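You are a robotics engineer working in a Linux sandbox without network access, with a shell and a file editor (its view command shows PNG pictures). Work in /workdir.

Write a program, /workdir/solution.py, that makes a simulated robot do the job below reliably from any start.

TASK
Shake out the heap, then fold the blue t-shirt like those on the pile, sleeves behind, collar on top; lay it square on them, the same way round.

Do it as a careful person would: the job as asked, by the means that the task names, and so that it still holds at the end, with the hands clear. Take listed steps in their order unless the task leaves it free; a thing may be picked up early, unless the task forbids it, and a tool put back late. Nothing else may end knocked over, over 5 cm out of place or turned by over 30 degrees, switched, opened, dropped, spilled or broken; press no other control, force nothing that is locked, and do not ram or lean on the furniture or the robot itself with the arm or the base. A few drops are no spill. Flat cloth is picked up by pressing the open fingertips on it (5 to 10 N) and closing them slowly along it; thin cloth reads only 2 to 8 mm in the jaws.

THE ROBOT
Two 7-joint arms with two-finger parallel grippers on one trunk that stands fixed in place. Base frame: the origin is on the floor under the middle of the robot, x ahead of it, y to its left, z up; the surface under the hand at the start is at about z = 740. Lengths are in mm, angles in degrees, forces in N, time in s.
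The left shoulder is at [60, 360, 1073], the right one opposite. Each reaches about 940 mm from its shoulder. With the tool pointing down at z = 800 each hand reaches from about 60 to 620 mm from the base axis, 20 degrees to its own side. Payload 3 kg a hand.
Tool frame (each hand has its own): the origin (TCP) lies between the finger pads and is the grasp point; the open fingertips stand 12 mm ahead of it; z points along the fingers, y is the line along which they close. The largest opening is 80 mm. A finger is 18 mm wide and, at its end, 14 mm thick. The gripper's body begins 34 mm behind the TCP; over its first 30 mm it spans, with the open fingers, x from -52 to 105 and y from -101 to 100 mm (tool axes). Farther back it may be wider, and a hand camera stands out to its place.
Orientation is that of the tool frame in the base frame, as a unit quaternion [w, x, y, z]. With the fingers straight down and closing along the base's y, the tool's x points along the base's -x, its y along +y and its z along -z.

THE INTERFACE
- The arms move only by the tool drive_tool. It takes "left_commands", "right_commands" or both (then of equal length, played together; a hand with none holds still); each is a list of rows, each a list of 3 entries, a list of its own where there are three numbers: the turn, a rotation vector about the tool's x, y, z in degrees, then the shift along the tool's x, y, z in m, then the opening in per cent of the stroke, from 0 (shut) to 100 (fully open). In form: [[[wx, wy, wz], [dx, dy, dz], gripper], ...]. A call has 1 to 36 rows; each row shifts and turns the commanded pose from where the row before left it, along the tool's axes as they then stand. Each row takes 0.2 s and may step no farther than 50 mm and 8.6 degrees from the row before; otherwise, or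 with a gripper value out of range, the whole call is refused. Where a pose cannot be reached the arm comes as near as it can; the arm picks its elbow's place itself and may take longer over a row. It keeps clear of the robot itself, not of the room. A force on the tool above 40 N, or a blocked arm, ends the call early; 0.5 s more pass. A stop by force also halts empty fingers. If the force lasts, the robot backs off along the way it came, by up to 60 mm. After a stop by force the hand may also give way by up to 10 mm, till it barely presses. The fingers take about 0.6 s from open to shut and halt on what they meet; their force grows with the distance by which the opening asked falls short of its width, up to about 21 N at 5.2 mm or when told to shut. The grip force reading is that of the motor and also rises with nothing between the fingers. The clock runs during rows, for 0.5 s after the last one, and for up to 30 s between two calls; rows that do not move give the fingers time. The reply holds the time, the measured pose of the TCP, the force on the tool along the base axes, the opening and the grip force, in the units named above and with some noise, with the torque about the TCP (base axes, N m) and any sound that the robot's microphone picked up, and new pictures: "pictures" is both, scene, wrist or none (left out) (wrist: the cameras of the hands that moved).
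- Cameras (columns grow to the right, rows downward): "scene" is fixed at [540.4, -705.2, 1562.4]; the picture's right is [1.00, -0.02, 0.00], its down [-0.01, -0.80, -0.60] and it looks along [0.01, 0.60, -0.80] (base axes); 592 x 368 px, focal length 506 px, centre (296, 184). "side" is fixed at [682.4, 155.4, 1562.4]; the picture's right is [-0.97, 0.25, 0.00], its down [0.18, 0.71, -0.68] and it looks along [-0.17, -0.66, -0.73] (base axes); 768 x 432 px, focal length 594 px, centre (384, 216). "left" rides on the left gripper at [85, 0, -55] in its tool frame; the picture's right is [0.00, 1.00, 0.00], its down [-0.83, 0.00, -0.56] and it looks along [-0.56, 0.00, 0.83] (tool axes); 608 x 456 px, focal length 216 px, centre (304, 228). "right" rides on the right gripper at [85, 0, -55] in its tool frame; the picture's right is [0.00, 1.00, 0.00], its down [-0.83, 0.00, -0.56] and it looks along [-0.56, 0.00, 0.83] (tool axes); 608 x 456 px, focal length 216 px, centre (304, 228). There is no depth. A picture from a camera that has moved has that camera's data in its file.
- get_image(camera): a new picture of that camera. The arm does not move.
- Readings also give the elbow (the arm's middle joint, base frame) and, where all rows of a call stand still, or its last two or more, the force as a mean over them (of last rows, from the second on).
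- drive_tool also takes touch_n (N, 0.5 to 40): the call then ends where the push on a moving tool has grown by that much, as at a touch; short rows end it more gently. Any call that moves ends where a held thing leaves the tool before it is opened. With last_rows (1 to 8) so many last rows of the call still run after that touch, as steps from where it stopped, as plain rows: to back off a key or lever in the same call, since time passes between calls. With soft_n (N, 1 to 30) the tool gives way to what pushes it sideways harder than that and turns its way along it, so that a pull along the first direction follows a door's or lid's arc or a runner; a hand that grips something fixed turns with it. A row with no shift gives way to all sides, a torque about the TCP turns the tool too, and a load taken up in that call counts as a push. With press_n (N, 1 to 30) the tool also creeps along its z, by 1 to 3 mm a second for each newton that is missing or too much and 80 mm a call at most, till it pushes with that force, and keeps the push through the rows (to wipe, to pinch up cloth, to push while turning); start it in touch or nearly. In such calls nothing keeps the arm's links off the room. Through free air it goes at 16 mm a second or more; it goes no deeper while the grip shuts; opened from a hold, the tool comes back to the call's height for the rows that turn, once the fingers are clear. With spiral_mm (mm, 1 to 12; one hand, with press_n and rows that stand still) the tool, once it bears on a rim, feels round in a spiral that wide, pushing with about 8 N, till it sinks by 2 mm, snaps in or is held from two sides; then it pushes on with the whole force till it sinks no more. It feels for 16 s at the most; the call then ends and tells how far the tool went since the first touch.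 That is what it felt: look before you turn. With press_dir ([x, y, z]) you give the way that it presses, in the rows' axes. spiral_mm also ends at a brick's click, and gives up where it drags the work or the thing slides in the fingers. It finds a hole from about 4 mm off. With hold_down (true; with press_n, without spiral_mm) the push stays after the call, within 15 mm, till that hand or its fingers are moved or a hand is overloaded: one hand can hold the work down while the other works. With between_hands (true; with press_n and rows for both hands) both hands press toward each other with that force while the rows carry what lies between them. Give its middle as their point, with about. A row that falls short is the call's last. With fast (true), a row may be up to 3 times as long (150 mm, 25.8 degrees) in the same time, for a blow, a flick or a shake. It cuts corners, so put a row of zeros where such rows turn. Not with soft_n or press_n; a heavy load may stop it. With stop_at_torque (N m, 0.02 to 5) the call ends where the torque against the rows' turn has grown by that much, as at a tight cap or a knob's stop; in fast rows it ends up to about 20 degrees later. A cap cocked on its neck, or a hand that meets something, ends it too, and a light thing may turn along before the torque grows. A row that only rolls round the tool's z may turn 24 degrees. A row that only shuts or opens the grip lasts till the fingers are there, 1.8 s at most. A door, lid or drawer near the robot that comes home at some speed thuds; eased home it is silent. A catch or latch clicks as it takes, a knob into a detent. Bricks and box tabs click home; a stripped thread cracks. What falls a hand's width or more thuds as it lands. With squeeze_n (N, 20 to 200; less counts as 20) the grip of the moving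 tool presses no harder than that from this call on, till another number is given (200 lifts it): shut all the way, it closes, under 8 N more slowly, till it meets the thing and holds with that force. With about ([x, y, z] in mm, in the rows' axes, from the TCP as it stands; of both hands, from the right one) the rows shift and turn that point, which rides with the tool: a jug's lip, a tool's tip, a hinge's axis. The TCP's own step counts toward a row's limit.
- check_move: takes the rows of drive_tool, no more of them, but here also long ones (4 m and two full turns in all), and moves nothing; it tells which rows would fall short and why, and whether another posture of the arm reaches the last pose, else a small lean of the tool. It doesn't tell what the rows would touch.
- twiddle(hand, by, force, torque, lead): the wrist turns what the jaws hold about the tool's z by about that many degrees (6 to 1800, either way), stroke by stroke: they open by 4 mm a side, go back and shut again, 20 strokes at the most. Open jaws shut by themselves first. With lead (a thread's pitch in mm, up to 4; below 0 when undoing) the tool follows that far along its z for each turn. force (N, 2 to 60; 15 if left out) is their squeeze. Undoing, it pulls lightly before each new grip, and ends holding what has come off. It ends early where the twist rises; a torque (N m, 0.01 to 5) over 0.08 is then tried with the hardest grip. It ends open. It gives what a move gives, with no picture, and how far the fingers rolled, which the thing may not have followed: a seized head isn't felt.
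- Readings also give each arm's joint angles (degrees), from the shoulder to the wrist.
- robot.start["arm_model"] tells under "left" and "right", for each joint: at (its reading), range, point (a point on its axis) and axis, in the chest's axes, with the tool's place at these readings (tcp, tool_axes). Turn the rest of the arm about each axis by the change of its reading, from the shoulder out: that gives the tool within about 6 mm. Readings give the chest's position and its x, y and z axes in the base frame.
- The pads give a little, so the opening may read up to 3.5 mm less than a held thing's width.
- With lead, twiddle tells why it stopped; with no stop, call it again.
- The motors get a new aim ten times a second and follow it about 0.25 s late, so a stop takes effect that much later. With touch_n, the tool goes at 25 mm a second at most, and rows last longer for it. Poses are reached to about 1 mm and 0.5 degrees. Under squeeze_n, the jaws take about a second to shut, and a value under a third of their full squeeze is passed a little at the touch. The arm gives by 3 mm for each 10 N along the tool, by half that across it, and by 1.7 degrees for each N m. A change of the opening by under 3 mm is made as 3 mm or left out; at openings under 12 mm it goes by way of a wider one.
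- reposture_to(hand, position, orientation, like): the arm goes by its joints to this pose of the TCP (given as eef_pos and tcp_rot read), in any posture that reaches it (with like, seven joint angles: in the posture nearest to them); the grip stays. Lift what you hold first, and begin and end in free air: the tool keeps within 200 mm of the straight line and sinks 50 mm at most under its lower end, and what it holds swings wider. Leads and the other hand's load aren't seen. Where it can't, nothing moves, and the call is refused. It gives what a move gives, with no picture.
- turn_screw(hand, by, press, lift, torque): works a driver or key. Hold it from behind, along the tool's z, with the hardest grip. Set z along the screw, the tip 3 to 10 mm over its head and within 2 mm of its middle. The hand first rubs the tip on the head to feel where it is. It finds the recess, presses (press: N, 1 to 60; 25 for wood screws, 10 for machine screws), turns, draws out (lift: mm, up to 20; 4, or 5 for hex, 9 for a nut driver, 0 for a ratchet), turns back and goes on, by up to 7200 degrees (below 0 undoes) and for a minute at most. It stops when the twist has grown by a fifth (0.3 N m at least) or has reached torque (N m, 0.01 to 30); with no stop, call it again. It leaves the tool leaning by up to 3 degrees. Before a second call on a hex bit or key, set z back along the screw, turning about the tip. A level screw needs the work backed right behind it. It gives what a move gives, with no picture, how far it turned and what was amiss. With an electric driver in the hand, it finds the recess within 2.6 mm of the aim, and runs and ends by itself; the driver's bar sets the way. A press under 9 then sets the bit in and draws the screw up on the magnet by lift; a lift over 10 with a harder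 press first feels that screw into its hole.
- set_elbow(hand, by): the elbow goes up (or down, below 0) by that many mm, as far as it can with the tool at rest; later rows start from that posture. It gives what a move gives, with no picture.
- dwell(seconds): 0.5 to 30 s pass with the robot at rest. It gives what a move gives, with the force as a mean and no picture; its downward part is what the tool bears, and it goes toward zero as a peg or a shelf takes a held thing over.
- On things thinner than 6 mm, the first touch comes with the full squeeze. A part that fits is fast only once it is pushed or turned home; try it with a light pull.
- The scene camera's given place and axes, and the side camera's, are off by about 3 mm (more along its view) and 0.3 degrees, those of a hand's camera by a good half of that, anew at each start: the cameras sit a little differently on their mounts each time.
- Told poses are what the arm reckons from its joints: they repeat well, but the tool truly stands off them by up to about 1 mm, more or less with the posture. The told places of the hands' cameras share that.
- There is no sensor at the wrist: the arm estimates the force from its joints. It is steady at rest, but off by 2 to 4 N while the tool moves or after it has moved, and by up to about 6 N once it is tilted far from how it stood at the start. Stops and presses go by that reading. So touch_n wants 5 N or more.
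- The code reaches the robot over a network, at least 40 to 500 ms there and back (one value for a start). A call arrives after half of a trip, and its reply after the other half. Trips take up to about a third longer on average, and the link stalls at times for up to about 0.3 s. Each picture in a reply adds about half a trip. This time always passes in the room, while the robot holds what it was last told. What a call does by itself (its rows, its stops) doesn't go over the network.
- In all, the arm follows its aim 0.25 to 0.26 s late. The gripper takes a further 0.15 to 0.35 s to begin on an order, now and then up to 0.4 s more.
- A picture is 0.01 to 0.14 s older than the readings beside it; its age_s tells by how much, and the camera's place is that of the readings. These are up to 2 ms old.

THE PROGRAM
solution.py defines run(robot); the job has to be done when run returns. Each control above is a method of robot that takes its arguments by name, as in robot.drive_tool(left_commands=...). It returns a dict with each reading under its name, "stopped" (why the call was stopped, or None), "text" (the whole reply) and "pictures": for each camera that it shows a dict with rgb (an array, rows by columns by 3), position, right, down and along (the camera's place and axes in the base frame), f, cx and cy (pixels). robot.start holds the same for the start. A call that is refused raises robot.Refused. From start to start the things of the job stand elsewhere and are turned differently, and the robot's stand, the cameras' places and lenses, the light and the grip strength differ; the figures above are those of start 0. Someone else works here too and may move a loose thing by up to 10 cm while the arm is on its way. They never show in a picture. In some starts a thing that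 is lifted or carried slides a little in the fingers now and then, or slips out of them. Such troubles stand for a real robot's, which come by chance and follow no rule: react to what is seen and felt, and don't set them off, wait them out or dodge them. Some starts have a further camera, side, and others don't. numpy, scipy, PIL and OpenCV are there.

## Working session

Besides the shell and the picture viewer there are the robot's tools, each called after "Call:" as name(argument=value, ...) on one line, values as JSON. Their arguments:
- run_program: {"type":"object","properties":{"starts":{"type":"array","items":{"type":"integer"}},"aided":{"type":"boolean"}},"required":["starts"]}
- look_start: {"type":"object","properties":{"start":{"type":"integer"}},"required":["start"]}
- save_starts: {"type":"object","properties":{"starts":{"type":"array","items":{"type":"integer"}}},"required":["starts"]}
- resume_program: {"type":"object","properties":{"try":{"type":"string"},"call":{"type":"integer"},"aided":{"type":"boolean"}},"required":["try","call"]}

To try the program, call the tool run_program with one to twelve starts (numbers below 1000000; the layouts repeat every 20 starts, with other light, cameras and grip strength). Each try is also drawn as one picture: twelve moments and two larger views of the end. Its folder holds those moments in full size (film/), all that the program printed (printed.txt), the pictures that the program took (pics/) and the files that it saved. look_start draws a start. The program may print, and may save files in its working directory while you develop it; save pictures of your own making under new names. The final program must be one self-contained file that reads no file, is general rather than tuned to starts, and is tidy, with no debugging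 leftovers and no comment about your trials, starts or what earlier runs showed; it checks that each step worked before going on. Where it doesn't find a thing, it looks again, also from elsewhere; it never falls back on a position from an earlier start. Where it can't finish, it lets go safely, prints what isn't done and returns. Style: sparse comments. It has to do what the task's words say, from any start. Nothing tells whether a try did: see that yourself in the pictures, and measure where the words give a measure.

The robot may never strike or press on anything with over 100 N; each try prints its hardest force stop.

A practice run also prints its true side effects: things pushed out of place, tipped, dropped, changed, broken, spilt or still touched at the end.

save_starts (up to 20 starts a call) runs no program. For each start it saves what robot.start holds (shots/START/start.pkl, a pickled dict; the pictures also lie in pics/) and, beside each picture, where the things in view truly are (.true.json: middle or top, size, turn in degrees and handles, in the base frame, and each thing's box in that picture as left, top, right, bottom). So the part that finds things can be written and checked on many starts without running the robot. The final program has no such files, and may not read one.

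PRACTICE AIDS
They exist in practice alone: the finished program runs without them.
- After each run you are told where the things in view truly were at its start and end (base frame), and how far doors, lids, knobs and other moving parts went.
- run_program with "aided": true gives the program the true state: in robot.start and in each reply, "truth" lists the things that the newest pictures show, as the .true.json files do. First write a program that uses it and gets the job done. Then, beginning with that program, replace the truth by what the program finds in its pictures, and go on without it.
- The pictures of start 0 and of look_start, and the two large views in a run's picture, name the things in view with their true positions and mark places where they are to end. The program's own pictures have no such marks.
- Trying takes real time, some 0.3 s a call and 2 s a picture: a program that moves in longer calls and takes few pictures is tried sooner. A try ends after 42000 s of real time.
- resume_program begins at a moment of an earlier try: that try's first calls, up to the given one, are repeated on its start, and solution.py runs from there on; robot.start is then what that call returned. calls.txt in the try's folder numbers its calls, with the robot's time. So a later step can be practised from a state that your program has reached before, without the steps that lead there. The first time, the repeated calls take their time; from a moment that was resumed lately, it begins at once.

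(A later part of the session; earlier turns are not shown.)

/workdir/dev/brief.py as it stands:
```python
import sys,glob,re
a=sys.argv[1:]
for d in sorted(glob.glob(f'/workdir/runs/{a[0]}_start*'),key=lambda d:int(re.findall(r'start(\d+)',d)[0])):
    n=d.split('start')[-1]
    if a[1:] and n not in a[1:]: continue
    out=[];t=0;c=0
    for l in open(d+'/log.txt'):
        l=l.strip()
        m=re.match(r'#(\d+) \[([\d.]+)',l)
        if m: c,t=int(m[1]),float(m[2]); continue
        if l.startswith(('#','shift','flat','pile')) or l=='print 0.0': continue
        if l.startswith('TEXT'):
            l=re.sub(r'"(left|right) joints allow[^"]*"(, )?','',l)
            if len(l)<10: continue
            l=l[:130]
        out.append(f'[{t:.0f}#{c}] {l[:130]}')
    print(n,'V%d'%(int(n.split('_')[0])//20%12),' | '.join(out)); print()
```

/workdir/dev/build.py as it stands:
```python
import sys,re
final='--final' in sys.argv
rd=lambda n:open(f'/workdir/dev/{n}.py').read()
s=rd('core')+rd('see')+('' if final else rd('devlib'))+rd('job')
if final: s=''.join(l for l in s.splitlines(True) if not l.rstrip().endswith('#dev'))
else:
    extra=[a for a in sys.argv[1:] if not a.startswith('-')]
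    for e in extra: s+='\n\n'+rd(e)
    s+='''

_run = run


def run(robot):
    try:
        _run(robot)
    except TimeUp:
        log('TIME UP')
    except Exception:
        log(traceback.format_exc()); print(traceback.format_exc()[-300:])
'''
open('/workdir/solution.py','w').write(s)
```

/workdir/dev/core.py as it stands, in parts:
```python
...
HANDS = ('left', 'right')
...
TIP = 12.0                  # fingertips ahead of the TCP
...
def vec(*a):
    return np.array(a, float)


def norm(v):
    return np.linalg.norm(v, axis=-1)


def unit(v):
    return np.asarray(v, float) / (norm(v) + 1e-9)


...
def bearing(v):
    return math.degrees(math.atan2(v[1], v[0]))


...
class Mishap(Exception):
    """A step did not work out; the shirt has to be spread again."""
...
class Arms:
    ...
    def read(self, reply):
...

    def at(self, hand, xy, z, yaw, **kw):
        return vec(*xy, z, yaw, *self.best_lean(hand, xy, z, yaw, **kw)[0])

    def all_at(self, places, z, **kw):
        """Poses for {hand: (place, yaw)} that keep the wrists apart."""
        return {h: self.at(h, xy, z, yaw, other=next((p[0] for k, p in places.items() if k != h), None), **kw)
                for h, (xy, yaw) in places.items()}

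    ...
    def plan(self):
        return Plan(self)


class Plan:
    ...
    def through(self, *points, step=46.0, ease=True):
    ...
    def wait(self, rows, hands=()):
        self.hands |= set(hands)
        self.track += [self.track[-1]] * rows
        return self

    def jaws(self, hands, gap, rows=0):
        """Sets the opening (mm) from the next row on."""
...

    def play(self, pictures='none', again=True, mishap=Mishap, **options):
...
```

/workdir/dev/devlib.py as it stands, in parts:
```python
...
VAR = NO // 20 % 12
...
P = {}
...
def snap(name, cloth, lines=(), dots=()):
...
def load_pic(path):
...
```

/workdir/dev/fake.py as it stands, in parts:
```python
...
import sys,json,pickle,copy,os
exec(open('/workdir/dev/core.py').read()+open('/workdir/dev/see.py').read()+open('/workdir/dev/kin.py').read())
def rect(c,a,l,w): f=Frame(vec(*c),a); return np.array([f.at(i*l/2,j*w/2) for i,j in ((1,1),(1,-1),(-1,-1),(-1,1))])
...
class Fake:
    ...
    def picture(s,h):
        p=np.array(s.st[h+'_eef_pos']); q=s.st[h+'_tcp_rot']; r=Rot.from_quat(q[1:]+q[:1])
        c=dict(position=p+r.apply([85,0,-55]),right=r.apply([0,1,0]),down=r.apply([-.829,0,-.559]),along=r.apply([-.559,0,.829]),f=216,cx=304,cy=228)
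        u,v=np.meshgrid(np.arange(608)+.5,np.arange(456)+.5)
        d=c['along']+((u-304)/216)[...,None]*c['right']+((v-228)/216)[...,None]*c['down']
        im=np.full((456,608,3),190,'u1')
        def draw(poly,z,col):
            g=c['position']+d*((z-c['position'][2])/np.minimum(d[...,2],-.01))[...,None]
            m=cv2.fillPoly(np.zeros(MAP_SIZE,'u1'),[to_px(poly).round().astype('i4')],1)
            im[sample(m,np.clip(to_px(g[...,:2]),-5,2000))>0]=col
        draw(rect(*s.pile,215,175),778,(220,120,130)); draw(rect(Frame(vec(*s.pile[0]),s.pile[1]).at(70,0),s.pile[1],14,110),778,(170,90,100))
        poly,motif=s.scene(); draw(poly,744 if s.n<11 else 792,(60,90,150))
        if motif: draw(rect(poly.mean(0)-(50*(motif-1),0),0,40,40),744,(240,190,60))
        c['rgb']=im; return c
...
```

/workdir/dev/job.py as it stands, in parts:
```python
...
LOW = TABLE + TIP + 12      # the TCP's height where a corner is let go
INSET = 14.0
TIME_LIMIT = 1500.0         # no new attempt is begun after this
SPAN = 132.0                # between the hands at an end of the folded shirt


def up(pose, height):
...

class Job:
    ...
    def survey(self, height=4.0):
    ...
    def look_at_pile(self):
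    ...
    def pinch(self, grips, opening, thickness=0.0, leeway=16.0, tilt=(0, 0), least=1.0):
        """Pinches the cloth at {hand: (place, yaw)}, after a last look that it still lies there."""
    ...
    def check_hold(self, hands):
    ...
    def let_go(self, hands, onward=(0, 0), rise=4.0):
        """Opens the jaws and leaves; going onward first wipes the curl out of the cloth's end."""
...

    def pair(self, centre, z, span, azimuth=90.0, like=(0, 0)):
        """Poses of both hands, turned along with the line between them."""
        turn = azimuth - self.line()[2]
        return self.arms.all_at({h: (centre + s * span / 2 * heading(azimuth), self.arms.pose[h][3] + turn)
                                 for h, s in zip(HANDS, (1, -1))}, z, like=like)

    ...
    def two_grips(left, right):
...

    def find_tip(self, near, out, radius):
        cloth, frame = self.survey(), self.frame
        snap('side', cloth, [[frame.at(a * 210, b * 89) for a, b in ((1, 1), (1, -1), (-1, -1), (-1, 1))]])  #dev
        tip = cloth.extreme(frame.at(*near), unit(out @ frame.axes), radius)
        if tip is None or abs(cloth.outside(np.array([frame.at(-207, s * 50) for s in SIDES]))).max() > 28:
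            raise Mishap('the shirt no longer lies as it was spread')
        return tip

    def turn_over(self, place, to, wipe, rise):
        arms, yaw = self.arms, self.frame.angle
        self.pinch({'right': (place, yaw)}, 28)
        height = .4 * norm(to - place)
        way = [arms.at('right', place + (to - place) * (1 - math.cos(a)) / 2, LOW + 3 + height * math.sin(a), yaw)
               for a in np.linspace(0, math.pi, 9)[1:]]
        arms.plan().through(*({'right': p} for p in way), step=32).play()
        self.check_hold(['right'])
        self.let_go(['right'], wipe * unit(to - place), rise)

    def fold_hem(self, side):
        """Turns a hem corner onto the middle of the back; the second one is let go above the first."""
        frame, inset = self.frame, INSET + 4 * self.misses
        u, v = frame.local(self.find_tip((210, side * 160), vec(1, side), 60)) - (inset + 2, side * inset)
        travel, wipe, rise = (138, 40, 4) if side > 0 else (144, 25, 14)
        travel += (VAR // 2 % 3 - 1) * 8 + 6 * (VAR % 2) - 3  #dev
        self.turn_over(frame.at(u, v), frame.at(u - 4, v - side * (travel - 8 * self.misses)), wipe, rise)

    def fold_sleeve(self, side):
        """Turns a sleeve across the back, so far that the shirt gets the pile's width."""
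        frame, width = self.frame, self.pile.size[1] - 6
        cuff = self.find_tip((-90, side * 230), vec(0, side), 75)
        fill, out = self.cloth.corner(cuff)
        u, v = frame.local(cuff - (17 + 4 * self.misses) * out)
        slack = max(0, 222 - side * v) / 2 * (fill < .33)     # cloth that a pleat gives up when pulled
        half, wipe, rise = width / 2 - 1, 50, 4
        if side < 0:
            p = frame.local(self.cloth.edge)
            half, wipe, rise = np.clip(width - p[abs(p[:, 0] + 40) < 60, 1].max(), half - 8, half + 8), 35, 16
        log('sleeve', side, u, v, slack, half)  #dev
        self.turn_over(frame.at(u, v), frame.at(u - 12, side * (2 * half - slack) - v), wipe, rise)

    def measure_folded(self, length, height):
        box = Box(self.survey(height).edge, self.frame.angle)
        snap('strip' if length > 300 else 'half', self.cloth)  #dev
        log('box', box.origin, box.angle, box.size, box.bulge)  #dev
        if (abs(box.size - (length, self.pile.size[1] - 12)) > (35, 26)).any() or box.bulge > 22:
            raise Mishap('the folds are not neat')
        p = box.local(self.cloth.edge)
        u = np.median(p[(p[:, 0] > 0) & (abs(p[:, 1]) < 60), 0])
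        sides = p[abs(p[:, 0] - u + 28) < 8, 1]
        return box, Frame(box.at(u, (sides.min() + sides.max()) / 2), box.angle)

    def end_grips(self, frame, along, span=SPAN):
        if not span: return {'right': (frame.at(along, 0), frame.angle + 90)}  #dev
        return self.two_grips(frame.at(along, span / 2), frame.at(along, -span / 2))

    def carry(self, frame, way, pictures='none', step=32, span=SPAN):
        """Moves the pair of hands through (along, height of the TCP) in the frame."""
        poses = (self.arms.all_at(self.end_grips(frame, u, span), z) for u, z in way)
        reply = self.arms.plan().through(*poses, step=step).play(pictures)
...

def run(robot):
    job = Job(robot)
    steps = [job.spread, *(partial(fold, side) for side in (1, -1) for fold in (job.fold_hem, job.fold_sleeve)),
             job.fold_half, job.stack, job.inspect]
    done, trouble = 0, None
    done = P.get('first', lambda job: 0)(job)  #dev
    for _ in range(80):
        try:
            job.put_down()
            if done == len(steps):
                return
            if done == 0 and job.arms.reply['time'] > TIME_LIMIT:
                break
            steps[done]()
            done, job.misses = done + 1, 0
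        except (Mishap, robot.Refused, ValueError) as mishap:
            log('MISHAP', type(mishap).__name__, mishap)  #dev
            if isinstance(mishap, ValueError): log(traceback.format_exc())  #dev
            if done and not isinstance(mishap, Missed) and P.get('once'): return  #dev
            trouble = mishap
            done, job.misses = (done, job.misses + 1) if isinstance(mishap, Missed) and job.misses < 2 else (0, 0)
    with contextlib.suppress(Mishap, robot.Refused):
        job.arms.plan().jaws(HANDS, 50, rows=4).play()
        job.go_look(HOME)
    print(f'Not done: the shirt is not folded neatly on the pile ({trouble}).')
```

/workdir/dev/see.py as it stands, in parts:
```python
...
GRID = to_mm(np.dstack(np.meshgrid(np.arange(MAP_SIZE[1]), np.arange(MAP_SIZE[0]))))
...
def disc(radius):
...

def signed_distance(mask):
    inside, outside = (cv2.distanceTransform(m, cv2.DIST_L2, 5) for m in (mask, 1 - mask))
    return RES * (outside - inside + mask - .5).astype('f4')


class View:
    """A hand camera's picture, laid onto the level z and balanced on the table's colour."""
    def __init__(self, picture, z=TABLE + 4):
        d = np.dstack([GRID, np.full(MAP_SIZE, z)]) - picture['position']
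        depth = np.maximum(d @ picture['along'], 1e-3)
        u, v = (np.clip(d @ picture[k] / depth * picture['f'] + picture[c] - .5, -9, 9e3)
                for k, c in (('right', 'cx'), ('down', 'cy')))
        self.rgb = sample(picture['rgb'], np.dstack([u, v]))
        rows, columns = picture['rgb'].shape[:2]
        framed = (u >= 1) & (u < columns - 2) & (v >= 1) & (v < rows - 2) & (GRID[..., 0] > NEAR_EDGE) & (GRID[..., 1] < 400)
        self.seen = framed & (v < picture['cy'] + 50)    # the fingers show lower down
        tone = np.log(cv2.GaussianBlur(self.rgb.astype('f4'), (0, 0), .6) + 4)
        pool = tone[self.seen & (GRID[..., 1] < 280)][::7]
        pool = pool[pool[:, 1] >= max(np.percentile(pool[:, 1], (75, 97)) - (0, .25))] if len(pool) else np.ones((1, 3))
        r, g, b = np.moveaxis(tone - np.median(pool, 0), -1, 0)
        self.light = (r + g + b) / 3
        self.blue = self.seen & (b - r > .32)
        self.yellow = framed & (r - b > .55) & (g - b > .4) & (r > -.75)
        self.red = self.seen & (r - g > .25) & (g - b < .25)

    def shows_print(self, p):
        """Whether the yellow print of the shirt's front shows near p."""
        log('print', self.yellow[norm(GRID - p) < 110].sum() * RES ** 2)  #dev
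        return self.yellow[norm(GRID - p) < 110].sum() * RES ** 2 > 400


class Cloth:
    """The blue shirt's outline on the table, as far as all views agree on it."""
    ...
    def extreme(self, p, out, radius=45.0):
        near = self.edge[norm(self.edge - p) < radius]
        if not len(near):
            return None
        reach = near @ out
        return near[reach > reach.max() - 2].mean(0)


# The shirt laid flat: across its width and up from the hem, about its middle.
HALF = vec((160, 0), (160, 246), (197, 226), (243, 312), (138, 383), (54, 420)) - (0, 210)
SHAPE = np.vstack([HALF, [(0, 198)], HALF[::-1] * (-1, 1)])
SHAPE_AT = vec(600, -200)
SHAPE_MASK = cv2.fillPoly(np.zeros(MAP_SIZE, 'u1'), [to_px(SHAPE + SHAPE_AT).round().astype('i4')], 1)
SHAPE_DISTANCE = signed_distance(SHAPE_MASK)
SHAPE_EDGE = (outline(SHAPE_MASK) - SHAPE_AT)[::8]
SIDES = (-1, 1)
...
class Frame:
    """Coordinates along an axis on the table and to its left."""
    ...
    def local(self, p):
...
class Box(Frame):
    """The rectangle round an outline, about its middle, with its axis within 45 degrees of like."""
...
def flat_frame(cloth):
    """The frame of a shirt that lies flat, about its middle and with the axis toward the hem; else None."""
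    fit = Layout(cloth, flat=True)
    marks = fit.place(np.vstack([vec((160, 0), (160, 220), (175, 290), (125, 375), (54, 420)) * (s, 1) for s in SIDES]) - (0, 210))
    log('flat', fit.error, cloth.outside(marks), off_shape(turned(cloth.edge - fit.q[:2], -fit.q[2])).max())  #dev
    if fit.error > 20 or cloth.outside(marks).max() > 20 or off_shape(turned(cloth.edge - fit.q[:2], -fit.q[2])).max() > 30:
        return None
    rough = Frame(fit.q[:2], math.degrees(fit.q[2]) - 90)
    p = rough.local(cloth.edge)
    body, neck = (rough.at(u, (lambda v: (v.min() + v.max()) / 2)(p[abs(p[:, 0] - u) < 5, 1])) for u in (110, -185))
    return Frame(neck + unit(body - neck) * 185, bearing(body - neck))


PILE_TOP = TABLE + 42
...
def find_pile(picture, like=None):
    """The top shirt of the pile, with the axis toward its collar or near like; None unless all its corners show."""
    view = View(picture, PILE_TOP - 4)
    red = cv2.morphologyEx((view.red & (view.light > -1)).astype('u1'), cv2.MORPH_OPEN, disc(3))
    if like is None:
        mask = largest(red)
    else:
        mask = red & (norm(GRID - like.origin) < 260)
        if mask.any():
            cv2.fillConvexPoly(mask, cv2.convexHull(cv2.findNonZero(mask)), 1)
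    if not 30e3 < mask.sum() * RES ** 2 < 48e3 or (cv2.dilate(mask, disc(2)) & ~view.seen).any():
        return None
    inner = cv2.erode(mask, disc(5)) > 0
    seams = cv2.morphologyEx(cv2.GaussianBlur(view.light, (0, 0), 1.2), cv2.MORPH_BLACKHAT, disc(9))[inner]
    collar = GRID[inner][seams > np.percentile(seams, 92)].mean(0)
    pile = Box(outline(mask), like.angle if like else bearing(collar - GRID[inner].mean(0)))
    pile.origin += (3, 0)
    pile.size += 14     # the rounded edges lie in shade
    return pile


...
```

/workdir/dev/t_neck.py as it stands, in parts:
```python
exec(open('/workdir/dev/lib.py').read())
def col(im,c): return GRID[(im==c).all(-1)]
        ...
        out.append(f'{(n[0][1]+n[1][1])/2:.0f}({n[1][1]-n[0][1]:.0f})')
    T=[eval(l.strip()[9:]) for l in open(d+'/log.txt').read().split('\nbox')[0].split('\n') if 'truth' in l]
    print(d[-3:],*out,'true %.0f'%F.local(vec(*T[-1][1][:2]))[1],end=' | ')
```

```bash
cd /workdir && python3 - <<'E'
import re
p='dev/core.py'; s=open(p).read()
s=s.replace("""    def at(self, hand, xy, z, yaw, **kw):
""","""    def at(self, hand, xy, z, yaw, **kw):
        z = max(z, self.raised(xy) + TIP)
""")
open(p,'w').write(s)

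p='dev/see.py'; s=open(p).read()
s=s.replace('''    def shows_print(self, p):''','''    def within(self, region):
        self.seen, self.blue = self.seen & region, self.blue & region
        return self

    def shows_print(self, p):''')
s=s.replace('''        return near[reach > reach.max() - 2].mean(0)
''','''        return near[reach > reach.max() - 2].mean(0)

    def by_neck(self, frame, hem):
        """The frame from the middle of the neck toward hem, for a shirt that lies roughly in the given one."""
        points = [self.extreme(frame.at(-210, s * 54), unit(vec(-1, s * .1) @ frame.axes), 38) for s in SIDES]
        if any(p is None for p in points):
            raise Mishap('the collar is not where it should be')
        neck = np.mean(points, 0)
        return Frame(neck + 210 * unit(hem - neck), bearing(hem - neck))
''')
s=s.replace('''    body, neck = (rough.at(u, (lambda v: (v.min() + v.max()) / 2)(p[abs(p[:, 0] - u) < 5, 1])) for u in (110, -185))
    return Frame(neck + unit(body - neck) * 185, bearing(body - neck))
''','''    return cloth.by_neck(rough, rough.at(110, middle(p, 110)))
''')
s=s.replace('''def signed_distance(mask):''','''def middle(edge, along):
    """Halfway between the two sides of an outline at that place along it."""
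    sides = edge[abs(edge[:, 0] - along) < 8, 1]
    return (sides.min() + sides.max()) / 2


def signed_distance(mask):''')
s=s.replace('''    pile.size += 14     # the rounded edges lie in shade
    return pile
''','''    pile.size += 14     # the rounded edges lie in shade
    return None if like and abs(pile.size - like.size).max() > 6 else pile
''')
s=s.replace("self.red = self.seen & (r - g > .25) & (g - b < .25)","self.red = self.seen & (r - g > .25) & (g - b < .25) & (self.light > -1)")
s=s.replace("(view.red & (view.light > -1)).astype('u1')","view.red.astype('u1')")
open(p,'w').write(s)

p='dev/job.py'; s=open(p).read()
a=s.index("    def find_tip"); b=s.index("    def turn_over")
s=s[:a]+'''    def find_tip(self, near, out, radius):
        cloth = self.survey()
        frame = self.frame = cloth.by_neck(self.frame, self.frame.at(210, 0))
        snap('side', cloth, [[frame.at(a * 210, b * 89) for a, b in ((1, 1), (1, -1), (-1, -1), (-1, 1))]])  #dev
        tip = cloth.extreme(frame.at(*near), unit(out @ frame.axes), radius)
        if tip is None:
            raise Mishap('the shirt no longer lies as it was spread')
        return tip, frame

'''+s[b:]
a=s.index("    def fold_hem"); b=s.index("def run(")
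s=s[:a]+'''    def fold_hem(self, side):
        """Turns a hem corner onto the middle of the back; the second one is let go above the first."""
        corner, frame = self.find_tip((215, side * 160), vec(1, side), 65)
        inset = INSET + 4 * self.misses
        u, v = frame.local(corner) - (inset + 2, side * inset)
        travel, wipe, rise = (120, 40, 4) if side > 0 else (126, 25, 14)
        travel += (VAR // 2 % 2) * 8  #dev
        self.turn_over(frame.at(u, v), frame.at(u - 4, v - side * (travel - 8 * self.misses)), wipe, rise)

    def fold_sleeve(self, side):
        """Turns a sleeve across the back, so far that the shirt gets the pile's width."""
        cuff, frame = self.find_tip((-90, side * 230), vec(0, side), 80)
        fill, out = self.cloth.corner(cuff)
        u, v = frame.local(cuff - (17 + 4 * self.misses) * out)
        slack = max(0, (222 if fill < .33 else 200) - side * v) / 2     # cloth that a pleat gives up when pulled
        width = self.pile.size[1] - 8
        half, wipe, rise = width / 2 - 1, 50, 4
        if side < 0:
            p = frame.local(self.cloth.edge)
            half, wipe, rise = np.clip(width - p[abs(p[:, 0] + 40) < 60, 1].max(), half - 6, half + 6), 35, 16
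        log('sleeve', side, u, v, slack, half)  #dev
        self.turn_over(frame.at(u, v), frame.at(u - 12, side * (2 * half - slack) - v), wipe, rise)

    def measure_folded(self, length, height):
        """The box round the folded shirt, and the frame at its far end."""
        box = Box(self.survey(height).edge, self.frame.angle)
        snap('strip' if length > 300 else 'half', self.cloth)  #dev
        log('box', box.origin, box.angle, box.size, box.bulge)  #dev
        if (abs(box.size - (length, self.pile.size[1] - 12)) > (35, 26)).any() or box.bulge > 22:
            raise Mishap('the folds are not neat')
        p = box.local(self.cloth.edge)
        u = np.median(p[(p[:, 0] > 0) & (abs(p[:, 1]) < 55), 0])
        return box, Frame(box.at(u, middle(p, u - 28)), box.angle)

    def end_grips(self, frame, along, span):
        return self.two_grips(frame.at(along, span / 2), frame.at(along, -span / 2))

    def carry(self, frame, span, way, pictures='none', step=32):
        """Moves the pair of hands through (along, height of the TCP) in the frame."""
        poses = (self.arms.all_at(self.end_grips(frame, u, span), z) for u, z in way)
        reply = self.arms.plan().through(*poses, step=step).play(pictures)
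        self.check_hold(HANDS)
        return reply

    def fold_half(self):
        """Lays the hem on the shoulders."""
        strip, hem = self.measure_folded(435, 8)
        inset, span, start = 18 + 6 * self.misses, 114, -strip.size[0] / 2
        self.pinch(self.end_grips(hem, -inset, span), 40, thickness=4, leeway=25, least=2.0)
        way = [(-inset - back, LOW + z) for back, z in ((10, 70), (25, 140), (50, 200))]
        pictures = self.carry(hem, span, way, 'wrist')['pictures']
        shoulders = (abs(strip.local(GRID) - (start + 90, 0)) < (110, 130)).all(-1)
        p = strip.local(Cloth(*(View(pictures[h]).within(shoulders) for h in HANDS)).edge)
        neck = min(p[:, 0].min(), start + 100)      # lifting the hem draws the shoulders along
        log('neck', neck, middle(p, neck + 60), start)  #dev
        goal = Frame(strip.at(neck + 44 + inset, np.clip(middle(p, neck + 60), -15, 15)), strip.angle)
        self.carry(goal, span, [(u, LOW + z) for u, z in ((178, 184), (102, 136), (38, 72), (0, 12))])
        self.let_go(HANDS, -35 * strip.axes[0])

    def stack(self):
        """Takes the folded shirt by its fold and lays it on the pile, its underside up."""
        pack, fold = self.measure_folded(228, 14)
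        pile = self.pile = find_pile(self.pictures['left']) or self.pile
        inset, span = 14 + 5 * self.misses, 128
        hang, top, goal = pack.size[0] - inset, PILE_TOP + TIP, inset + 8 - pack.size[0] / 2
        tilt = 5 + 4 * (VAR // 4 % 2)  #dev
        self.pinch(self.end_grips(fold, -inset, span), 42, thickness=8, leeway=25, tilt=-tilt * pack.axes[0], least=4.0)
        self.carry(fold, span, [(-inset - back, LOW + z) for back, z in ((10, 70), (45, 160), (70, hang + 80))])
        seen = find_pile(self.carry(pile, span, [(0, top + hang + 45)], 'wrist')['pictures']['left'], pile)
        log('pile again', seen and pile.local(seen.origin), seen and seen.angle - pile.angle, seen and seen.size)  #dev
        if seen and (norm(seen.origin - pile.origin) > 12 or abs(seen.angle - pile.angle) > 6):
            pile = self.pile = seen
        self.carry(pile, span, [(goal + hang + 20, top + hang + 25)])
        way = ((hang + 10, hang - 5), (hang - 38, hang - 35), (90, 100), (30, 42), (0, 18))
        self.carry(pile, span, [(goal + u, top + z) for u, z in way], step=25)
        if VAR % 2:  #dev
            arms = self.arms  #dev
            back = lambda d, z: {h: arms.pose[h] + vec(*(-d * pile.axes[0]), z, 0, 0, 0) for h in HANDS}  #dev
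            arms.plan().jaws(HANDS, 26, rows=1).through(back(9, 2), step=4, ease=False).wait(2).through(back(16, 35), back(16, 110), step=25).play()  #dev
            return  #dev
        self.let_go(HANDS, -24 * pile.axes[0], 10)

    def inspect(self):
        view, pile = self.look_at_pile(), self.pile
        cloth = Cloth(view)
        p = pile.local(cloth.edge)
        beyond = np.array([p.max(0), -p.min(0)]) - pile.size / 2
        box = Box(cloth.edge, pile.angle)
        motif = pile.local(GRID[view.yellow & (cv2.erode(cloth.mask, disc(4)) > 0)])
        bare = view.red & (abs(pile.local(GRID)) > pile.size / 2 + 12).any(-1) & (norm(GRID - pile.origin) < 200)
        snap('end', cloth, [[pile.at(*(pile.size / 2 * c)) for c in ((1, 1), (1, -1), (-1, -1), (-1, 1))]])  #dev
        log('end', beyond, 'box', box.angle - pile.angle, box.size, box.bulge, 'ptp', np.ptp(Box.sides(p)[1], axis=0), len(motif), motif.mean(0), bare.sum())  #dev
        if P.get('once'): return  #dev
        if len(motif) < 100 or motif[:, 0].mean() > 0:
            raise Mishap('the collar is not on top')
        if beyond.max() > 18 or beyond.min() < -22 or abs(beyond.sum(0)).max() > 25 or box.bulge > 15:
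            raise Mishap('the shirt does not lie square on the pile')


'''+s[b:]
s=s.replace("SPAN = 132.0                # between the hands at an end of the folded shirt\n","")
s=s.replace("def pair(self, centre, z, span, azimuth=90.0, like=(0, 0)):","def pair(self, centre, z, span, azimuth=90.0):").replace("(1, -1))}, z, like=like)","(1, -1))}, z)")
open(p,'w').write(s)
p='dev/devlib.py'; s=open(p).read()
s=s.replace("P = {}","P = {'once': True}")
open(p,'w').write(s)
E
python3 dev/build.py && NO=20 timeout 250 python3 dev/fake.py 16 2>&1 | tail -5;  NO=0 timeout 250 python3 dev/fake.py 16 2>&1 | tail -5; sed -n 60,80p dev/fake.py
cat > /tmp/t.py <<'E'
exec(open('/workdir/dev/lib.py').read())
def log(*a): pass
# neck measurement on the pictures of run 013
for n in (482,535,568,605,643,693):
    d=f'/workdir/runs/013_start{n}'
    b=[l for l in open(d+'/log.txt') if l.startswith('box')][0]
    import re
    m=re.match(r'box (\[.*?\]) (\S+) (\[.*?\])',b); strip=Frame(vec(*eval(m[1])),float(m[2])); start=-eval(m[3])[0]/2
    for f in sorted(glob.glob(d+'/pics/*_left.png')):
        a=load_pic(f); r=f.replace('left','right')
        if not os.path.exists(r): continue
        c=load_pic(r)
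        if abs(a['position'][2]-1000)<30 and abs(c['position'][2]-1000)<30 and a['position'][0]>590 and a['position'][1]-c['position'][1]<330:
            sh=(abs(strip.local(GRID) - (start + 90, 0)) < (110, 130)).all(-1)
            p=strip.local(Cloth(*(View(x).within(sh) for x in (a,c))).edge); neck=p[:,0].min()
            T=[eval(l.strip()[9:]) for l in open(d+'/log.txt').read().split('\nneck')[0].split('\n') if 'truth' in l]
            print(n,round(neck),round(middle(p,neck+60)),'true',strip.local(vec(*T[-1][1][:2])).round());break
E
python3 /tmp/t.py
```

```text
time 237.09999999999985 state 11
time 237.09999999999985 state 11
if __name__=='__main__':
    os.system('rm -rf /tmp/fake'); os.makedirs('/tmp/fake',exist_ok=True); os.chdir('/tmp/fake'); os.environ['NO']=sys.argv[1]
    g={}; exec(open('/workdir/solution.py').read(),g); g['LIMIT']=999
    init=g['Job'].__init__
    def wrapped(self,r): init(self,r); J.append(self)
    g['Job'].__init__=wrapped
    f=Fake(int(sys.argv[1])%20); g['run'](f); print('time',f.clock,'state',f.n)
482 -148 -4 true [-139.  -18.]
535 -143 -3 true [-133.   -7.]
568 -147 4 true [-136.    7.]
605 -152 12 true [-136.   20.]
643 -145 7 true [-132.   17.]
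693 -144 15 true [-136.   19.]
```

```bash
cd /workdir && timeout 250 python3 dev/fake.py 36 2>&1 | tail -5; grep -v '#' /tmp/fake/log.txt | tail -4 | cut -c1-200; python3 -c "
import random
random.seed(5)
L=[0,1,5,7,9,10,12,14,16,18,19,2]; random.shuffle(L)
print([720+20*v+l for v,l in enumerate(L)])"
```

```text
time 237.09999999999985 state 11
shift 5.4
shift 5.0
pile again [-0.0, -0.3] -0.2 [233.5, 191.8]
end [[-7.3, 3.1], [-2.1, 0.1]] box -0.1 [222.9, 192.0] 0.3 ptp [0.7, 0.7] 334 [-51.7, 30.1] 0
[739, 745, 762, 794, 801, 827, 852, 860, 896, 910, 929, 958]
```

Call:
run_program(starts=[739,745,762,794,801,827,852,860,896,910,929,958], aided=true)

```text
start 739: the program ran to its end; ended at 327 s after 96 calls; force stops 0; side effects: none; picture: runs/014_start739/film.png
truly, at the start (base frame, mm): blue t-shirt middle [653.0, -191.0, 772.0], its own corners (two of the hem, then the upper outer ends) [[574.0, -196.0, 741.0], [646.0, -187.0, 741.0], [702.0, -289.0, 741.0], [598.0, -114.0, 741.0]], the middle of its top edge [737.0, -213.0, 745.0], 20% lying open; folded pink t-shirt middle [613.0, 211.0, 771.0], turned -100.0 degrees; folded yellow t-shirt middle [615.0, 205.0, 750.0], turned -101.0 degrees
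truly, at the end (base frame, mm): blue t-shirt middle [589.0, 218.0, 798.0], its own corners (two of the hem, then the upper outer ends) [[664.0, 281.0, 788.0], [650.0, 164.0, 783.0], [604.0, 176.0, 803.0], [600.0, 251.0, 798.0]], the middle of its top edge [709.0, 212.0, 783.0], 28% lying open; folded pink t-shirt middle [613.0, 211.0, 771.0], turned -100.0 degrees; folded yellow t-shirt middle [615.0, 205.0, 750.0], turned -101.0 degrees

start 745: the program ran to its end; ended at 359 s after 105 calls; force stops 0; side effects: none; picture: runs/014_start745/film.png
truly, at the start (base frame, mm): blue t-shirt middle [653.0, -291.0, 772.0], its own corners (two of the hem, then the upper outer ends) [[574.0, -295.0, 741.0], [646.0, -286.0, 741.0], [702.0, -389.0, 741.0], [598.0, -214.0, 741.0]], the middle of its top edge [737.0, -313.0, 745.0], 20% lying open; folded pink t-shirt middle [601.0, 90.0, 771.0], turned -81.0 degrees; folded yellow t-shirt middle [604.0, 97.0, 750.0], turned -82.0 degrees
truly, at the end (base frame, mm): blue t-shirt middle [580.0, 91.0, 798.0], its own corners (two of the hem, then the upper outer ends) [[670.0, 153.0, 794.0], [654.0, 76.0, 796.0], [638.0, 85.0, 799.0], [597.0, 86.0, 813.0]], the middle of its top edge [695.0, 106.0, 783.0], 26% lying open; folded pink t-shirt middle [600.0, 90.0, 771.0], turned -81.0 degrees; folded yellow t-shirt middle [604.0, 97.0, 750.0], turned -82.0 degrees

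start 762: the program ran to its end; ended at 316 s after 100 calls; force stops 0; side effects: none; picture: runs/014_start762/film.png
truly, at the start (base frame, mm): blue t-shirt middle [647.0, -309.0, 772.0], its own corners (two of the hem, then the upper outer ends) [[726.0, -305.0, 741.0], [654.0, -314.0, 741.0], [598.0, -211.0, 741.0], [702.0, -386.0, 741.0]], the middle of its top edge [563.0, -287.0, 745.0], 21% lying open; folded pink t-shirt middle [588.0, 101.0, 771.0], turned -83.0 degrees; folded yellow t-shirt middle [592.0, 107.0, 750.0], turned -84.0 degrees
truly, at the end (base frame, mm): blue t-shirt middle [563.0, 98.0, 798.0], its own corners (two of the hem, then the upper outer ends) [[639.0, 147.0, 786.0], [636.0, 80.0, 783.0], [570.0, 126.0, 803.0], [607.0, 67.0, 807.0]], the middle of its top edge [691.0, 120.0, 783.0], 28% lying open; folded pink t-shirt middle [588.0, 101.0, 771.0], turned -83.0 degrees; folded yellow t-shirt middle [592.0, 107.0, 750.0], turned -84.0 degrees

start 794: the program ran to its end; ended at 385 s after 112 calls; force stops 0; side effects: none; picture: runs/014_start794/film.png
truly, at the start (base frame, mm): blue t-shirt middle [650.0, -313.0, 775.0], its own corners (two of the hem, then the upper outer ends) [[643.0, -357.0, 741.0], [623.0, -307.0, 742.0], [640.0, -197.0, 741.0], [708.0, -353.0, 741.0]], the middle of its top edge [651.0, -283.0, 796.0], 18% lying open; folded pink t-shirt middle [626.0, 113.0, 771.0], turned -99.0 degrees; folded yellow t-shirt middle [628.0, 106.0, 750.0], turned -100.0 degrees
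truly, at the end (base frame, mm): blue t-shirt middle [609.0, 117.0, 797.0], its own corners (two of the hem, then the upper outer ends) [[711.0, 118.0, 791.0], [686.0, 88.0, 786.0], [595.0, 145.0, 796.0], [625.0, 77.0, 805.0]], the middle of its top edge [729.0, 98.0, 783.0], 27% lying open; folded pink t-shirt middle [626.0, 113.0, 771.0], turned -99.0 degrees; folded yellow t-shirt middle [628.0, 106.0, 750.0], turned -100.0 degrees; washing basket middle [895.0, 91.0, 770.0], turned -90.0 degrees

start 801: the program ran to its end; ended at 358 s after 107 calls; force stops 0; side effects: none; picture: runs/014_start801/film.png
truly, at the start (base frame, mm): blue t-shirt middle [653.0, -291.0, 772.0], its own corners (two of the hem, then the upper outer ends) [[574.0, -295.0, 741.0], [646.0, -286.0, 741.0], [702.0, -389.0, 741.0], [598.0, -214.0, 741.0]], the middle of its top edge [737.0, -313.0, 745.0], 20% lying open; folded pink t-shirt middle [616.0, 90.0, 771.0], turned -88.0 degrees; folded yellow t-shirt middle [620.0, 92.0, 750.0], turned -89.0 degrees; washing basket middle [894.0, 105.0, 770.0], turned -92.0 degrees
truly, at the end (base frame, mm): blue t-shirt middle [589.0, 85.0, 797.0], its own corners (two of the hem, then the upper outer ends) [[668.0, 141.0, 786.0], [653.0, 60.0, 790.0], [618.0, 116.0, 795.0], [650.0, 106.0, 789.0]], the middle of its top edge [712.0, 85.0, 783.0], 28% lying open; folded pink t-shirt middle [616.0, 90.0, 771.0], turned -88.0 degrees; folded yellow t-shirt middle [620.0, 92.0, 750.0], turned -89.0 degrees; washing basket middle [894.0, 105.0, 770.0], turned -92.0 degrees

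start 827: the program ran to its end; ended at 257 s after 86 calls; force stops 0; side effects: none; picture: runs/014_start827/film.png
truly, at the start (base frame, mm): blue t-shirt middle [650.0, -237.0, 775.0], its own corners (two of the hem, then the upper outer ends) [[657.0, -194.0, 741.0], [677.0, -244.0, 742.0], [659.0, -353.0, 741.0], [592.0, -198.0, 741.0]], the middle of its top edge [649.0, -267.0, 796.0], 19% lying open; folded pink t-shirt middle [589.0, 181.0, 771.0], turned -85.0 degrees; folded yellow t-shirt middle [594.0, 185.0, 750.0], turned -86.0 degrees; washing basket middle [882.0, 148.0, 770.0], turned -86.0 degrees
truly, at the end (base frame, mm): blue t-shirt middle [565.0, 179.0, 798.0], its own corners (two of the hem, then the upper outer ends) [[637.0, 195.0, 790.0], [627.0, 144.0, 792.0], [575.0, 193.0, 796.0], [597.0, 165.0, 810.0]], the middle of its top edge [692.0, 189.0, 783.0], 28% lying open; folded pink t-shirt middle [589.0, 181.0, 771.0], turned -85.0 degrees; folded yellow t-shirt middle [594.0, 185.0, 750.0], turned -86.0 degrees; washing basket middle [882.0, 148.0, 770.0], turned -86.0 degrees

start 852: the program ran to its end; ended at 256 s after 83 calls; force stops 0; side effects: none; picture: runs/014_start852/film.png
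truly, at the start (base frame, mm): blue t-shirt middle [647.0, -209.0, 772.0], its own corners (two of the hem, then the upper outer ends) [[726.0, -205.0, 741.0], [654.0, -214.0, 741.0], [598.0, -111.0, 741.0], [702.0, -286.0, 741.0]], the middle of its top edge [563.0, -187.0, 745.0], 21% lying open; folded pink t-shirt middle [592.0, 178.0, 771.0], turned -94.0 degrees; folded yellow t-shirt middle [594.0, 175.0, 750.0], turned -95.0 degrees
truly, at the end (base frame, mm): blue t-shirt middle [576.0, 178.0, 798.0], its own corners (two of the hem, then the upper outer ends) [[671.0, 224.0, 800.0], [656.0, 142.0, 791.0], [602.0, 198.0, 800.0], [567.0, 150.0, 807.0]], the middle of its top edge [688.0, 193.0, 784.0], 26% lying open; folded pink t-shirt middle [592.0, 178.0, 771.0], turned -94.0 degrees; folded yellow t-shirt middle [594.0, 175.0, 750.0], turned -95.0 degrees

start 860: the program ran to its end; ended at 327 s after 106 calls; force stops 0; side effects: none; picture: runs/014_start860/film.png
truly, at the start (base frame, mm): blue t-shirt middle [653.0, -291.0, 772.0], its own corners (two of the hem, then the upper outer ends) [[574.0, -295.0, 741.0], [646.0, -286.0, 741.0], [702.0, -389.0, 741.0], [598.0, -214.0, 741.0]], the middle of its top edge [737.0, -313.0, 745.0], 20% lying open; folded pink t-shirt middle [602.0, 95.0, 771.0], turned -100.0 degrees; folded yellow t-shirt middle [604.0, 89.0, 750.0], turned -101.0 degrees
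truly, at the end (base frame, mm): blue t-shirt middle [579.0, 107.0, 797.0], its own corners (two of the hem, then the upper outer ends) [[663.0, 157.0, 796.0], [652.0, 72.0, 794.0], [590.0, 142.0, 789.0], [615.0, 55.0, 807.0]], the middle of its top edge [695.0, 94.0, 783.0], 25% lying open; folded pink t-shirt middle [602.0, 95.0, 771.0], turned -100.0 degrees; folded yellow t-shirt middle [604.0, 89.0, 750.0], turned -101.0 degrees; washing basket middle [883.0, 101.0, 770.0], turned -95.0 degrees

start 896: the program ran to its end; ended at 268 s after 84 calls; force stops 0; side effects: none; picture: runs/014_start896/film.png
truly, at the start (base frame, mm): blue t-shirt middle [650.0, -313.0, 775.0], its own corners (two of the hem, then the upper outer ends) [[643.0, -357.0, 741.0], [623.0, -307.0, 742.0], [640.0, -197.0, 741.0], [708.0, -353.0, 741.0]], the middle of its top edge [651.0, -283.0, 796.0], 18% lying open; folded pink t-shirt middle [596.0, 108.0, 771.0], turned -60.0 degrees; folded yellow t-shirt middle [597.0, 106.0, 750.0], turned -61.0 degrees
truly, at the end (base frame, mm): blue t-shirt middle [580.0, 102.0, 797.0], its own corners (two of the hem, then the upper outer ends) [[633.0, 189.0, 790.0], [656.0, 114.0, 796.0], [591.0, 122.0, 797.0], [623.0, 95.0, 812.0]], the middle of its top edge [679.0, 174.0, 783.0], 29% lying open; folded pink t-shirt middle [596.0, 108.0, 771.0], turned -60.0 degrees; folded yellow t-shirt middle [597.0, 106.0, 750.0], turned -61.0 degrees; washing basket middle [880.0, 101.0, 770.0], turned -87.0 degrees

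start 910: the program ran to its end; ended at 300 s after 96 calls; force stops 0; side effects: none; picture: runs/014_start910/film.png
truly, at the start (base frame, mm): blue t-shirt middle [647.0, -259.0, 772.0], its own corners (two of the hem, then the upper outer ends) [[726.0, -255.0, 741.0], [654.0, -264.0, 741.0], [598.0, -161.0, 741.0], [702.0, -336.0, 741.0]], the middle of its top edge [563.0, -237.0, 745.0], 21% lying open; folded pink t-shirt middle [613.0, 167.0, 771.0], turned -81.0 degrees; folded yellow t-shirt middle [616.0, 174.0, 750.0], turned -82.0 degrees
truly, at the end (base frame, mm): blue t-shirt middle [591.0, 164.0, 796.0], its own corners (two of the hem, then the upper outer ends) [[659.0, 202.0, 788.0], [662.0, 126.0, 783.0], [601.0, 174.0, 795.0], [623.0, 136.0, 806.0]], the middle of its top edge [717.0, 192.0, 783.0], 29% lying open; folded pink t-shirt middle [613.0, 167.0, 771.0], turned -81.0 degrees; folded yellow t-shirt middle [616.0, 174.0, 750.0], turned -82.0 degrees; washing basket middle [899.0, 172.0, 770.0], turned -88.0 degrees

start 929: the program ran to its end; ended at 378 s after 126 calls; force stops 0; side effects: none; picture: runs/014_start929/film.png
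truly, at the start (base frame, mm): blue t-shirt middle [653.0, -291.0, 772.0], its own corners (two of the hem, then the upper outer ends) [[574.0, -296.0, 741.0], [646.0, -287.0, 741.0], [702.0, -389.0, 741.0], [598.0, -214.0, 741.0]], the middle of its top edge [737.0, -313.0, 745.0], 20% lying open; folded pink t-shirt middle [617.0, 133.0, 771.0], turned -79.0 degrees; folded yellow t-shirt middle [621.0, 139.0, 750.0], turned -80.0 degrees; washing basket middle [892.0, 116.0, 770.0], turned -91.0 degrees
truly, at the end (base frame, mm): blue t-shirt middle [600.0, 127.0, 798.0], its own corners (two of the hem, then the upper outer ends) [[684.0, 174.0, 790.0], [677.0, 96.0, 785.0], [628.0, 138.0, 786.0], [640.0, 78.0, 811.0]], the middle of its top edge [716.0, 156.0, 783.0], 27% lying open; folded pink t-shirt middle [617.0, 133.0, 771.0], turned -79.0 degrees; folded yellow t-shirt middle [621.0, 139.0, 750.0], turned -80.0 degrees; washing basket middle [892.0, 116.0, 770.0], turned -91.0 degrees

start 958: the program ran to its end; ended at 438 s after 127 calls; force stops 0; side effects: none; picture: runs/014_start958/film.png
truly, at the start (base frame, mm): blue t-shirt middle [650.0, -287.0, 775.0], its own corners (two of the hem, then the upper outer ends) [[657.0, -243.0, 741.0], [677.0, -293.0, 742.0], [659.0, -403.0, 741.0], [592.0, -247.0, 741.0]], the middle of its top edge [649.0, -317.0, 796.0], 19% lying open; folded pink t-shirt middle [623.0, 99.0, 771.0], turned -87.0 degrees; folded yellow t-shirt middle [627.0, 102.0, 750.0], turned -88.0 degrees
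truly, at the end (base frame, mm): blue t-shirt middle [595.0, 99.0, 799.0], its own corners (two of the hem, then the upper outer ends) [[658.0, 141.0, 787.0], [647.0, 44.0, 787.0], [653.0, 109.0, 793.0], [644.0, 65.0, 803.0]], the middle of its top edge [719.0, 95.0, 783.0], 29% lying open; folded pink t-shirt middle [623.0, 99.0, 771.0], turned -87.0 degrees; folded yellow t-shirt middle [627.0, 102.0, 750.0], turned -88.0 degrees; washing basket middle [893.0, 95.0, 770.0], turned -90.0 degrees
```

```bash
cd /workdir; python3 dev/brief.py 014 | sed -E 's/\[[0-9]+#[0-9]+\] (sleeve|neck|print)[^|]*\| //g; s/ (False|True) [0-9]//g; s/box \[[^]]*\] /box /g' | grep .; python3 dev/t_hem.py 014 | sed -E 's/sleeve 1.*sleeve - [^|]*\|//'; python3 dev/snaps.py 014 -k 'end' -s 2 -c 4 -b '(440,770,-40,320)'
```

```text
739 V0 [4#2] layout 73.5 | [62#20] layout 5.3 | [253#76] box 2.8 [436.3, 170.4] 7.1 | [282#85] box -6.9 [224.9, 174.1] 7.3 | [327#96] end [[-2.7, 17.3], [12.0, -2.2]] box 7.8 [235.3, 185.9] 9.9 ptp [19.3, 18.2] 532 [-52.2, 19.0] 0
745 V1 [5#2] layout 74.3 | [68#21] layout 12.6 | [101#31] layout 8.4 | [291#85] box 5.2 [446.5, 161.2] 5.8 | [323#94] box 5.7 [225.8, 160.0] 6.7 | [358#105] end [[-7.6, -1.0], [10.8, -4.0]] box -2.8 [226.5, 174.2] 3.3 ptp [8.0, 7.6] 544 [-51.2, 23.7] 0
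762 V2 [4#2] layout 79.4 | [61#20] layout 5.1 | [94#30] layout 9.9 | [188#63] MISHAP Missed the jaws caught too little cloth | [242#80] box 2.2 [444.6, 170.8] 3.9 | [271#89] box 1.0 [224.3, 168.7] 12.4 | [316#100] end [[2.7, 1.7], [12.6, -0.3]] box 4.4 [241.7, 182.1] 5.4 ptp [16.0, 7.7] 539 [-55.5, 11.4] 0
794 V3 [5#2] layout 70.9 | [68#20] layout 29.9 | [130#39] layout 3.3 | [163#49] layout 11.1 | [309#91] box 2.9 [415.9, 177.2] 3.1 | [341#100] box 2.7 [211.2, 176.3] 4.8 | [384#112] end [[-2.3, 3.3], [-4.3, -1.7]] box -0.1 [223.3, 183.7] 2.0 ptp [9.2, 6.7] 477 [-59.6, 17.5] 0
801 V4 [4#2] layout 74.8 | [61#21] layout 11.5 | [96#31] layout 10.4 | [279#86] box 4.2 [447.0, 154.6] 8.5 | [319#95] box 6.5 [225.2, 158.7] 8.3 | [358#107] end [[-9.1, -5.1], [14.6, 8.8]] box -4.6 [237.8, 180.7] 5.4 ptp [18.2, 12.7] 488 [-56.6, 13.0] 0
827 V5 [4#2] layout 80.9 | [66#21] layout 8.1 | [188#65] box 0.1 [444.2, 179.1] 6.2 | [218#74] box 1.6 [223.4, 182.4] 6.7 | [257#86] end [[-4.5, 3.4], [5.4, 4.0]] box 1.7 [229.4, 186.8] 4.3 ptp [10.3, 3.3] 521 [-57.1, 17.0] 0
852 V6 [4#2] layout 79.3 | [58#20] layout 4.2 | [186#63] box 0.7 [421.1, 167.8] 4.2 | [224#72] box -4.1 [209.4, 168.5] 7.6 | [256#83] end [[-7.5, 7.4], [0.5, 4.2]] box 4.5 [222.2, 186.7] 9.4 ptp [9.0, 20.6] 552 [-65.6, 27.0] 0
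860 V7 [4#2] layout 73.6 | [61#21] layout 10.4 | [235#77] box -1.8 [437.1, 164.0] 5.6 | [246#82] MISHAP Missed the jaws caught too little cloth | [254#84] box -2.0 [422.5, 165.9] 6.5 | [285#93] box -0.7 [221.8, 162.8] 12.3 | [324#105] end [[-14.0, 5.2], [7.1, -9.1]] box 1.8 [223.0, 173.1] 3.7 ptp [12.4, 9.5] 515 [-54.6, 30.0] 0
896 V8 [4#2] layout 71.1 | [62#21] layout 5.4 | [196#64] box 3.1 [421.1, 179.4] 4.8 | [230#73] box 0.8 [218.6, 178.1] 7.1 | [268#84] end [[-0.7, 3.7], [4.1, 4.3]] box 2.1 [232.5, 192.3] 2.2 ptp [11.5, 3.6] 323 [-51.1, 27.1] 0
910 V9 [4#2] layout 80.7 | [66#21] layout 3.8 | [96#31] layout 9.4 | [231#76] box 1.4 [442.8, 179.2] 2.0 | [264#85] box 1.0 [223.0, 174.9] 14.5 | [300#96] end [[2.6, 4.1], [5.8, 8.0]] box 2.4 [237.4, 192.0] 6.7 ptp [13.3, 4.4] 480 [-50.0, 17.1] 0
929 V10 [4#2] layout 72.4 | [58#21] layout 18.2 | [113#40] layout 6.9 | [146#50] layout 10.8 | [315#105] box 0.2 [446.4, 165.1] 4.1 | [341#114] box 0.5 [226.7, 160.0] 13.2 | [378#126] end [[1.2, -4.1], [4.8, -4.6]] box 0.6 [234.6, 175.9] 2.8 ptp [6.3, 1.8] 573 [-47.1, 12.2] 0
958 V11 [5#2] layout 82.9 | [67#21] layout 18.7 | [130#40] layout 5.1 | [287#84] MISHAP Missed the jaws caught too little cloth | [310#90] MISHAP Missed the jaws caught too little cloth | [366#106] box -2.2 [429.5, 177.5] 6.0 | [400#116] box -3.1 [226.8, 174.6] 8.8 | [437#127] end [[-8.7, 4.2], [13.6, 5.4]] box -1.4 [230.2, 188.9] 4.0 ptp [5.8, 9.3] 497 [-47.0, 11.8] 0
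739 V0  box 18/28 -32/18 | nec 48/196 -27/229 | box 39/6 -47/17 | pile d=107 | end  d=118 top 826
745 V1  box 0/14 -18/20 | nec 3/223 -34/201 | box -2/10 -31/9 | pile d=68 | end  d=79 top 823
762 V2  box -22/10 -29/24 | nec -19/219 -12/231 | box -15/17 -19/5 | pile d=51 | end  d=67 top 824
794 V3  box -11/11 12/16 | nec -5/223 4/212 | box -8/15 -12/16 | pile d=27 | end  d=39 top 819
801 V4  box -26/8 -38/14 | nec -22/216 -46/225 | box -11/18 -32/7 | pile d=67 | end  d=82 top 823
827 V5  box -13/6 -9/16 | nec -9/212 -23/224 | box -7/13 -37/12 | pile d=50 | end  d=52 top 822
852 V6  box -20/16 5/13 | nec -10/230 6/192 | box -7/17 -2/8 | pile d=62 | end  d=83 top 823
860 V7  box -10/11 -13/16 | box -9/14 -13/15 | nec -7/219 -18/235 | box -7/19 -25/7 | pile d=80 | end  d=86 top 830
896 V8  box 7/10 17/20 | nec 15/229 12/208 | box 20/9 9/15 | pile d=60 | end  d=78 top 821
910 V9  box 1/11 -10/12 | nec 5/221 -17/228 | box 4/8 -22/6 | pile d=63 | end  d=76 top 823
929 V10  box -8/9 2/25 | nec 1/220 -6/235 | box -14/6 -38/11 | pile d=62 | end  d=78 top 821
958 V11  box -4/12 -14/22 | nec -1/228 -24/234 | box -8/12 -41/13 | pile d=72 | end  d=98 top 823
```

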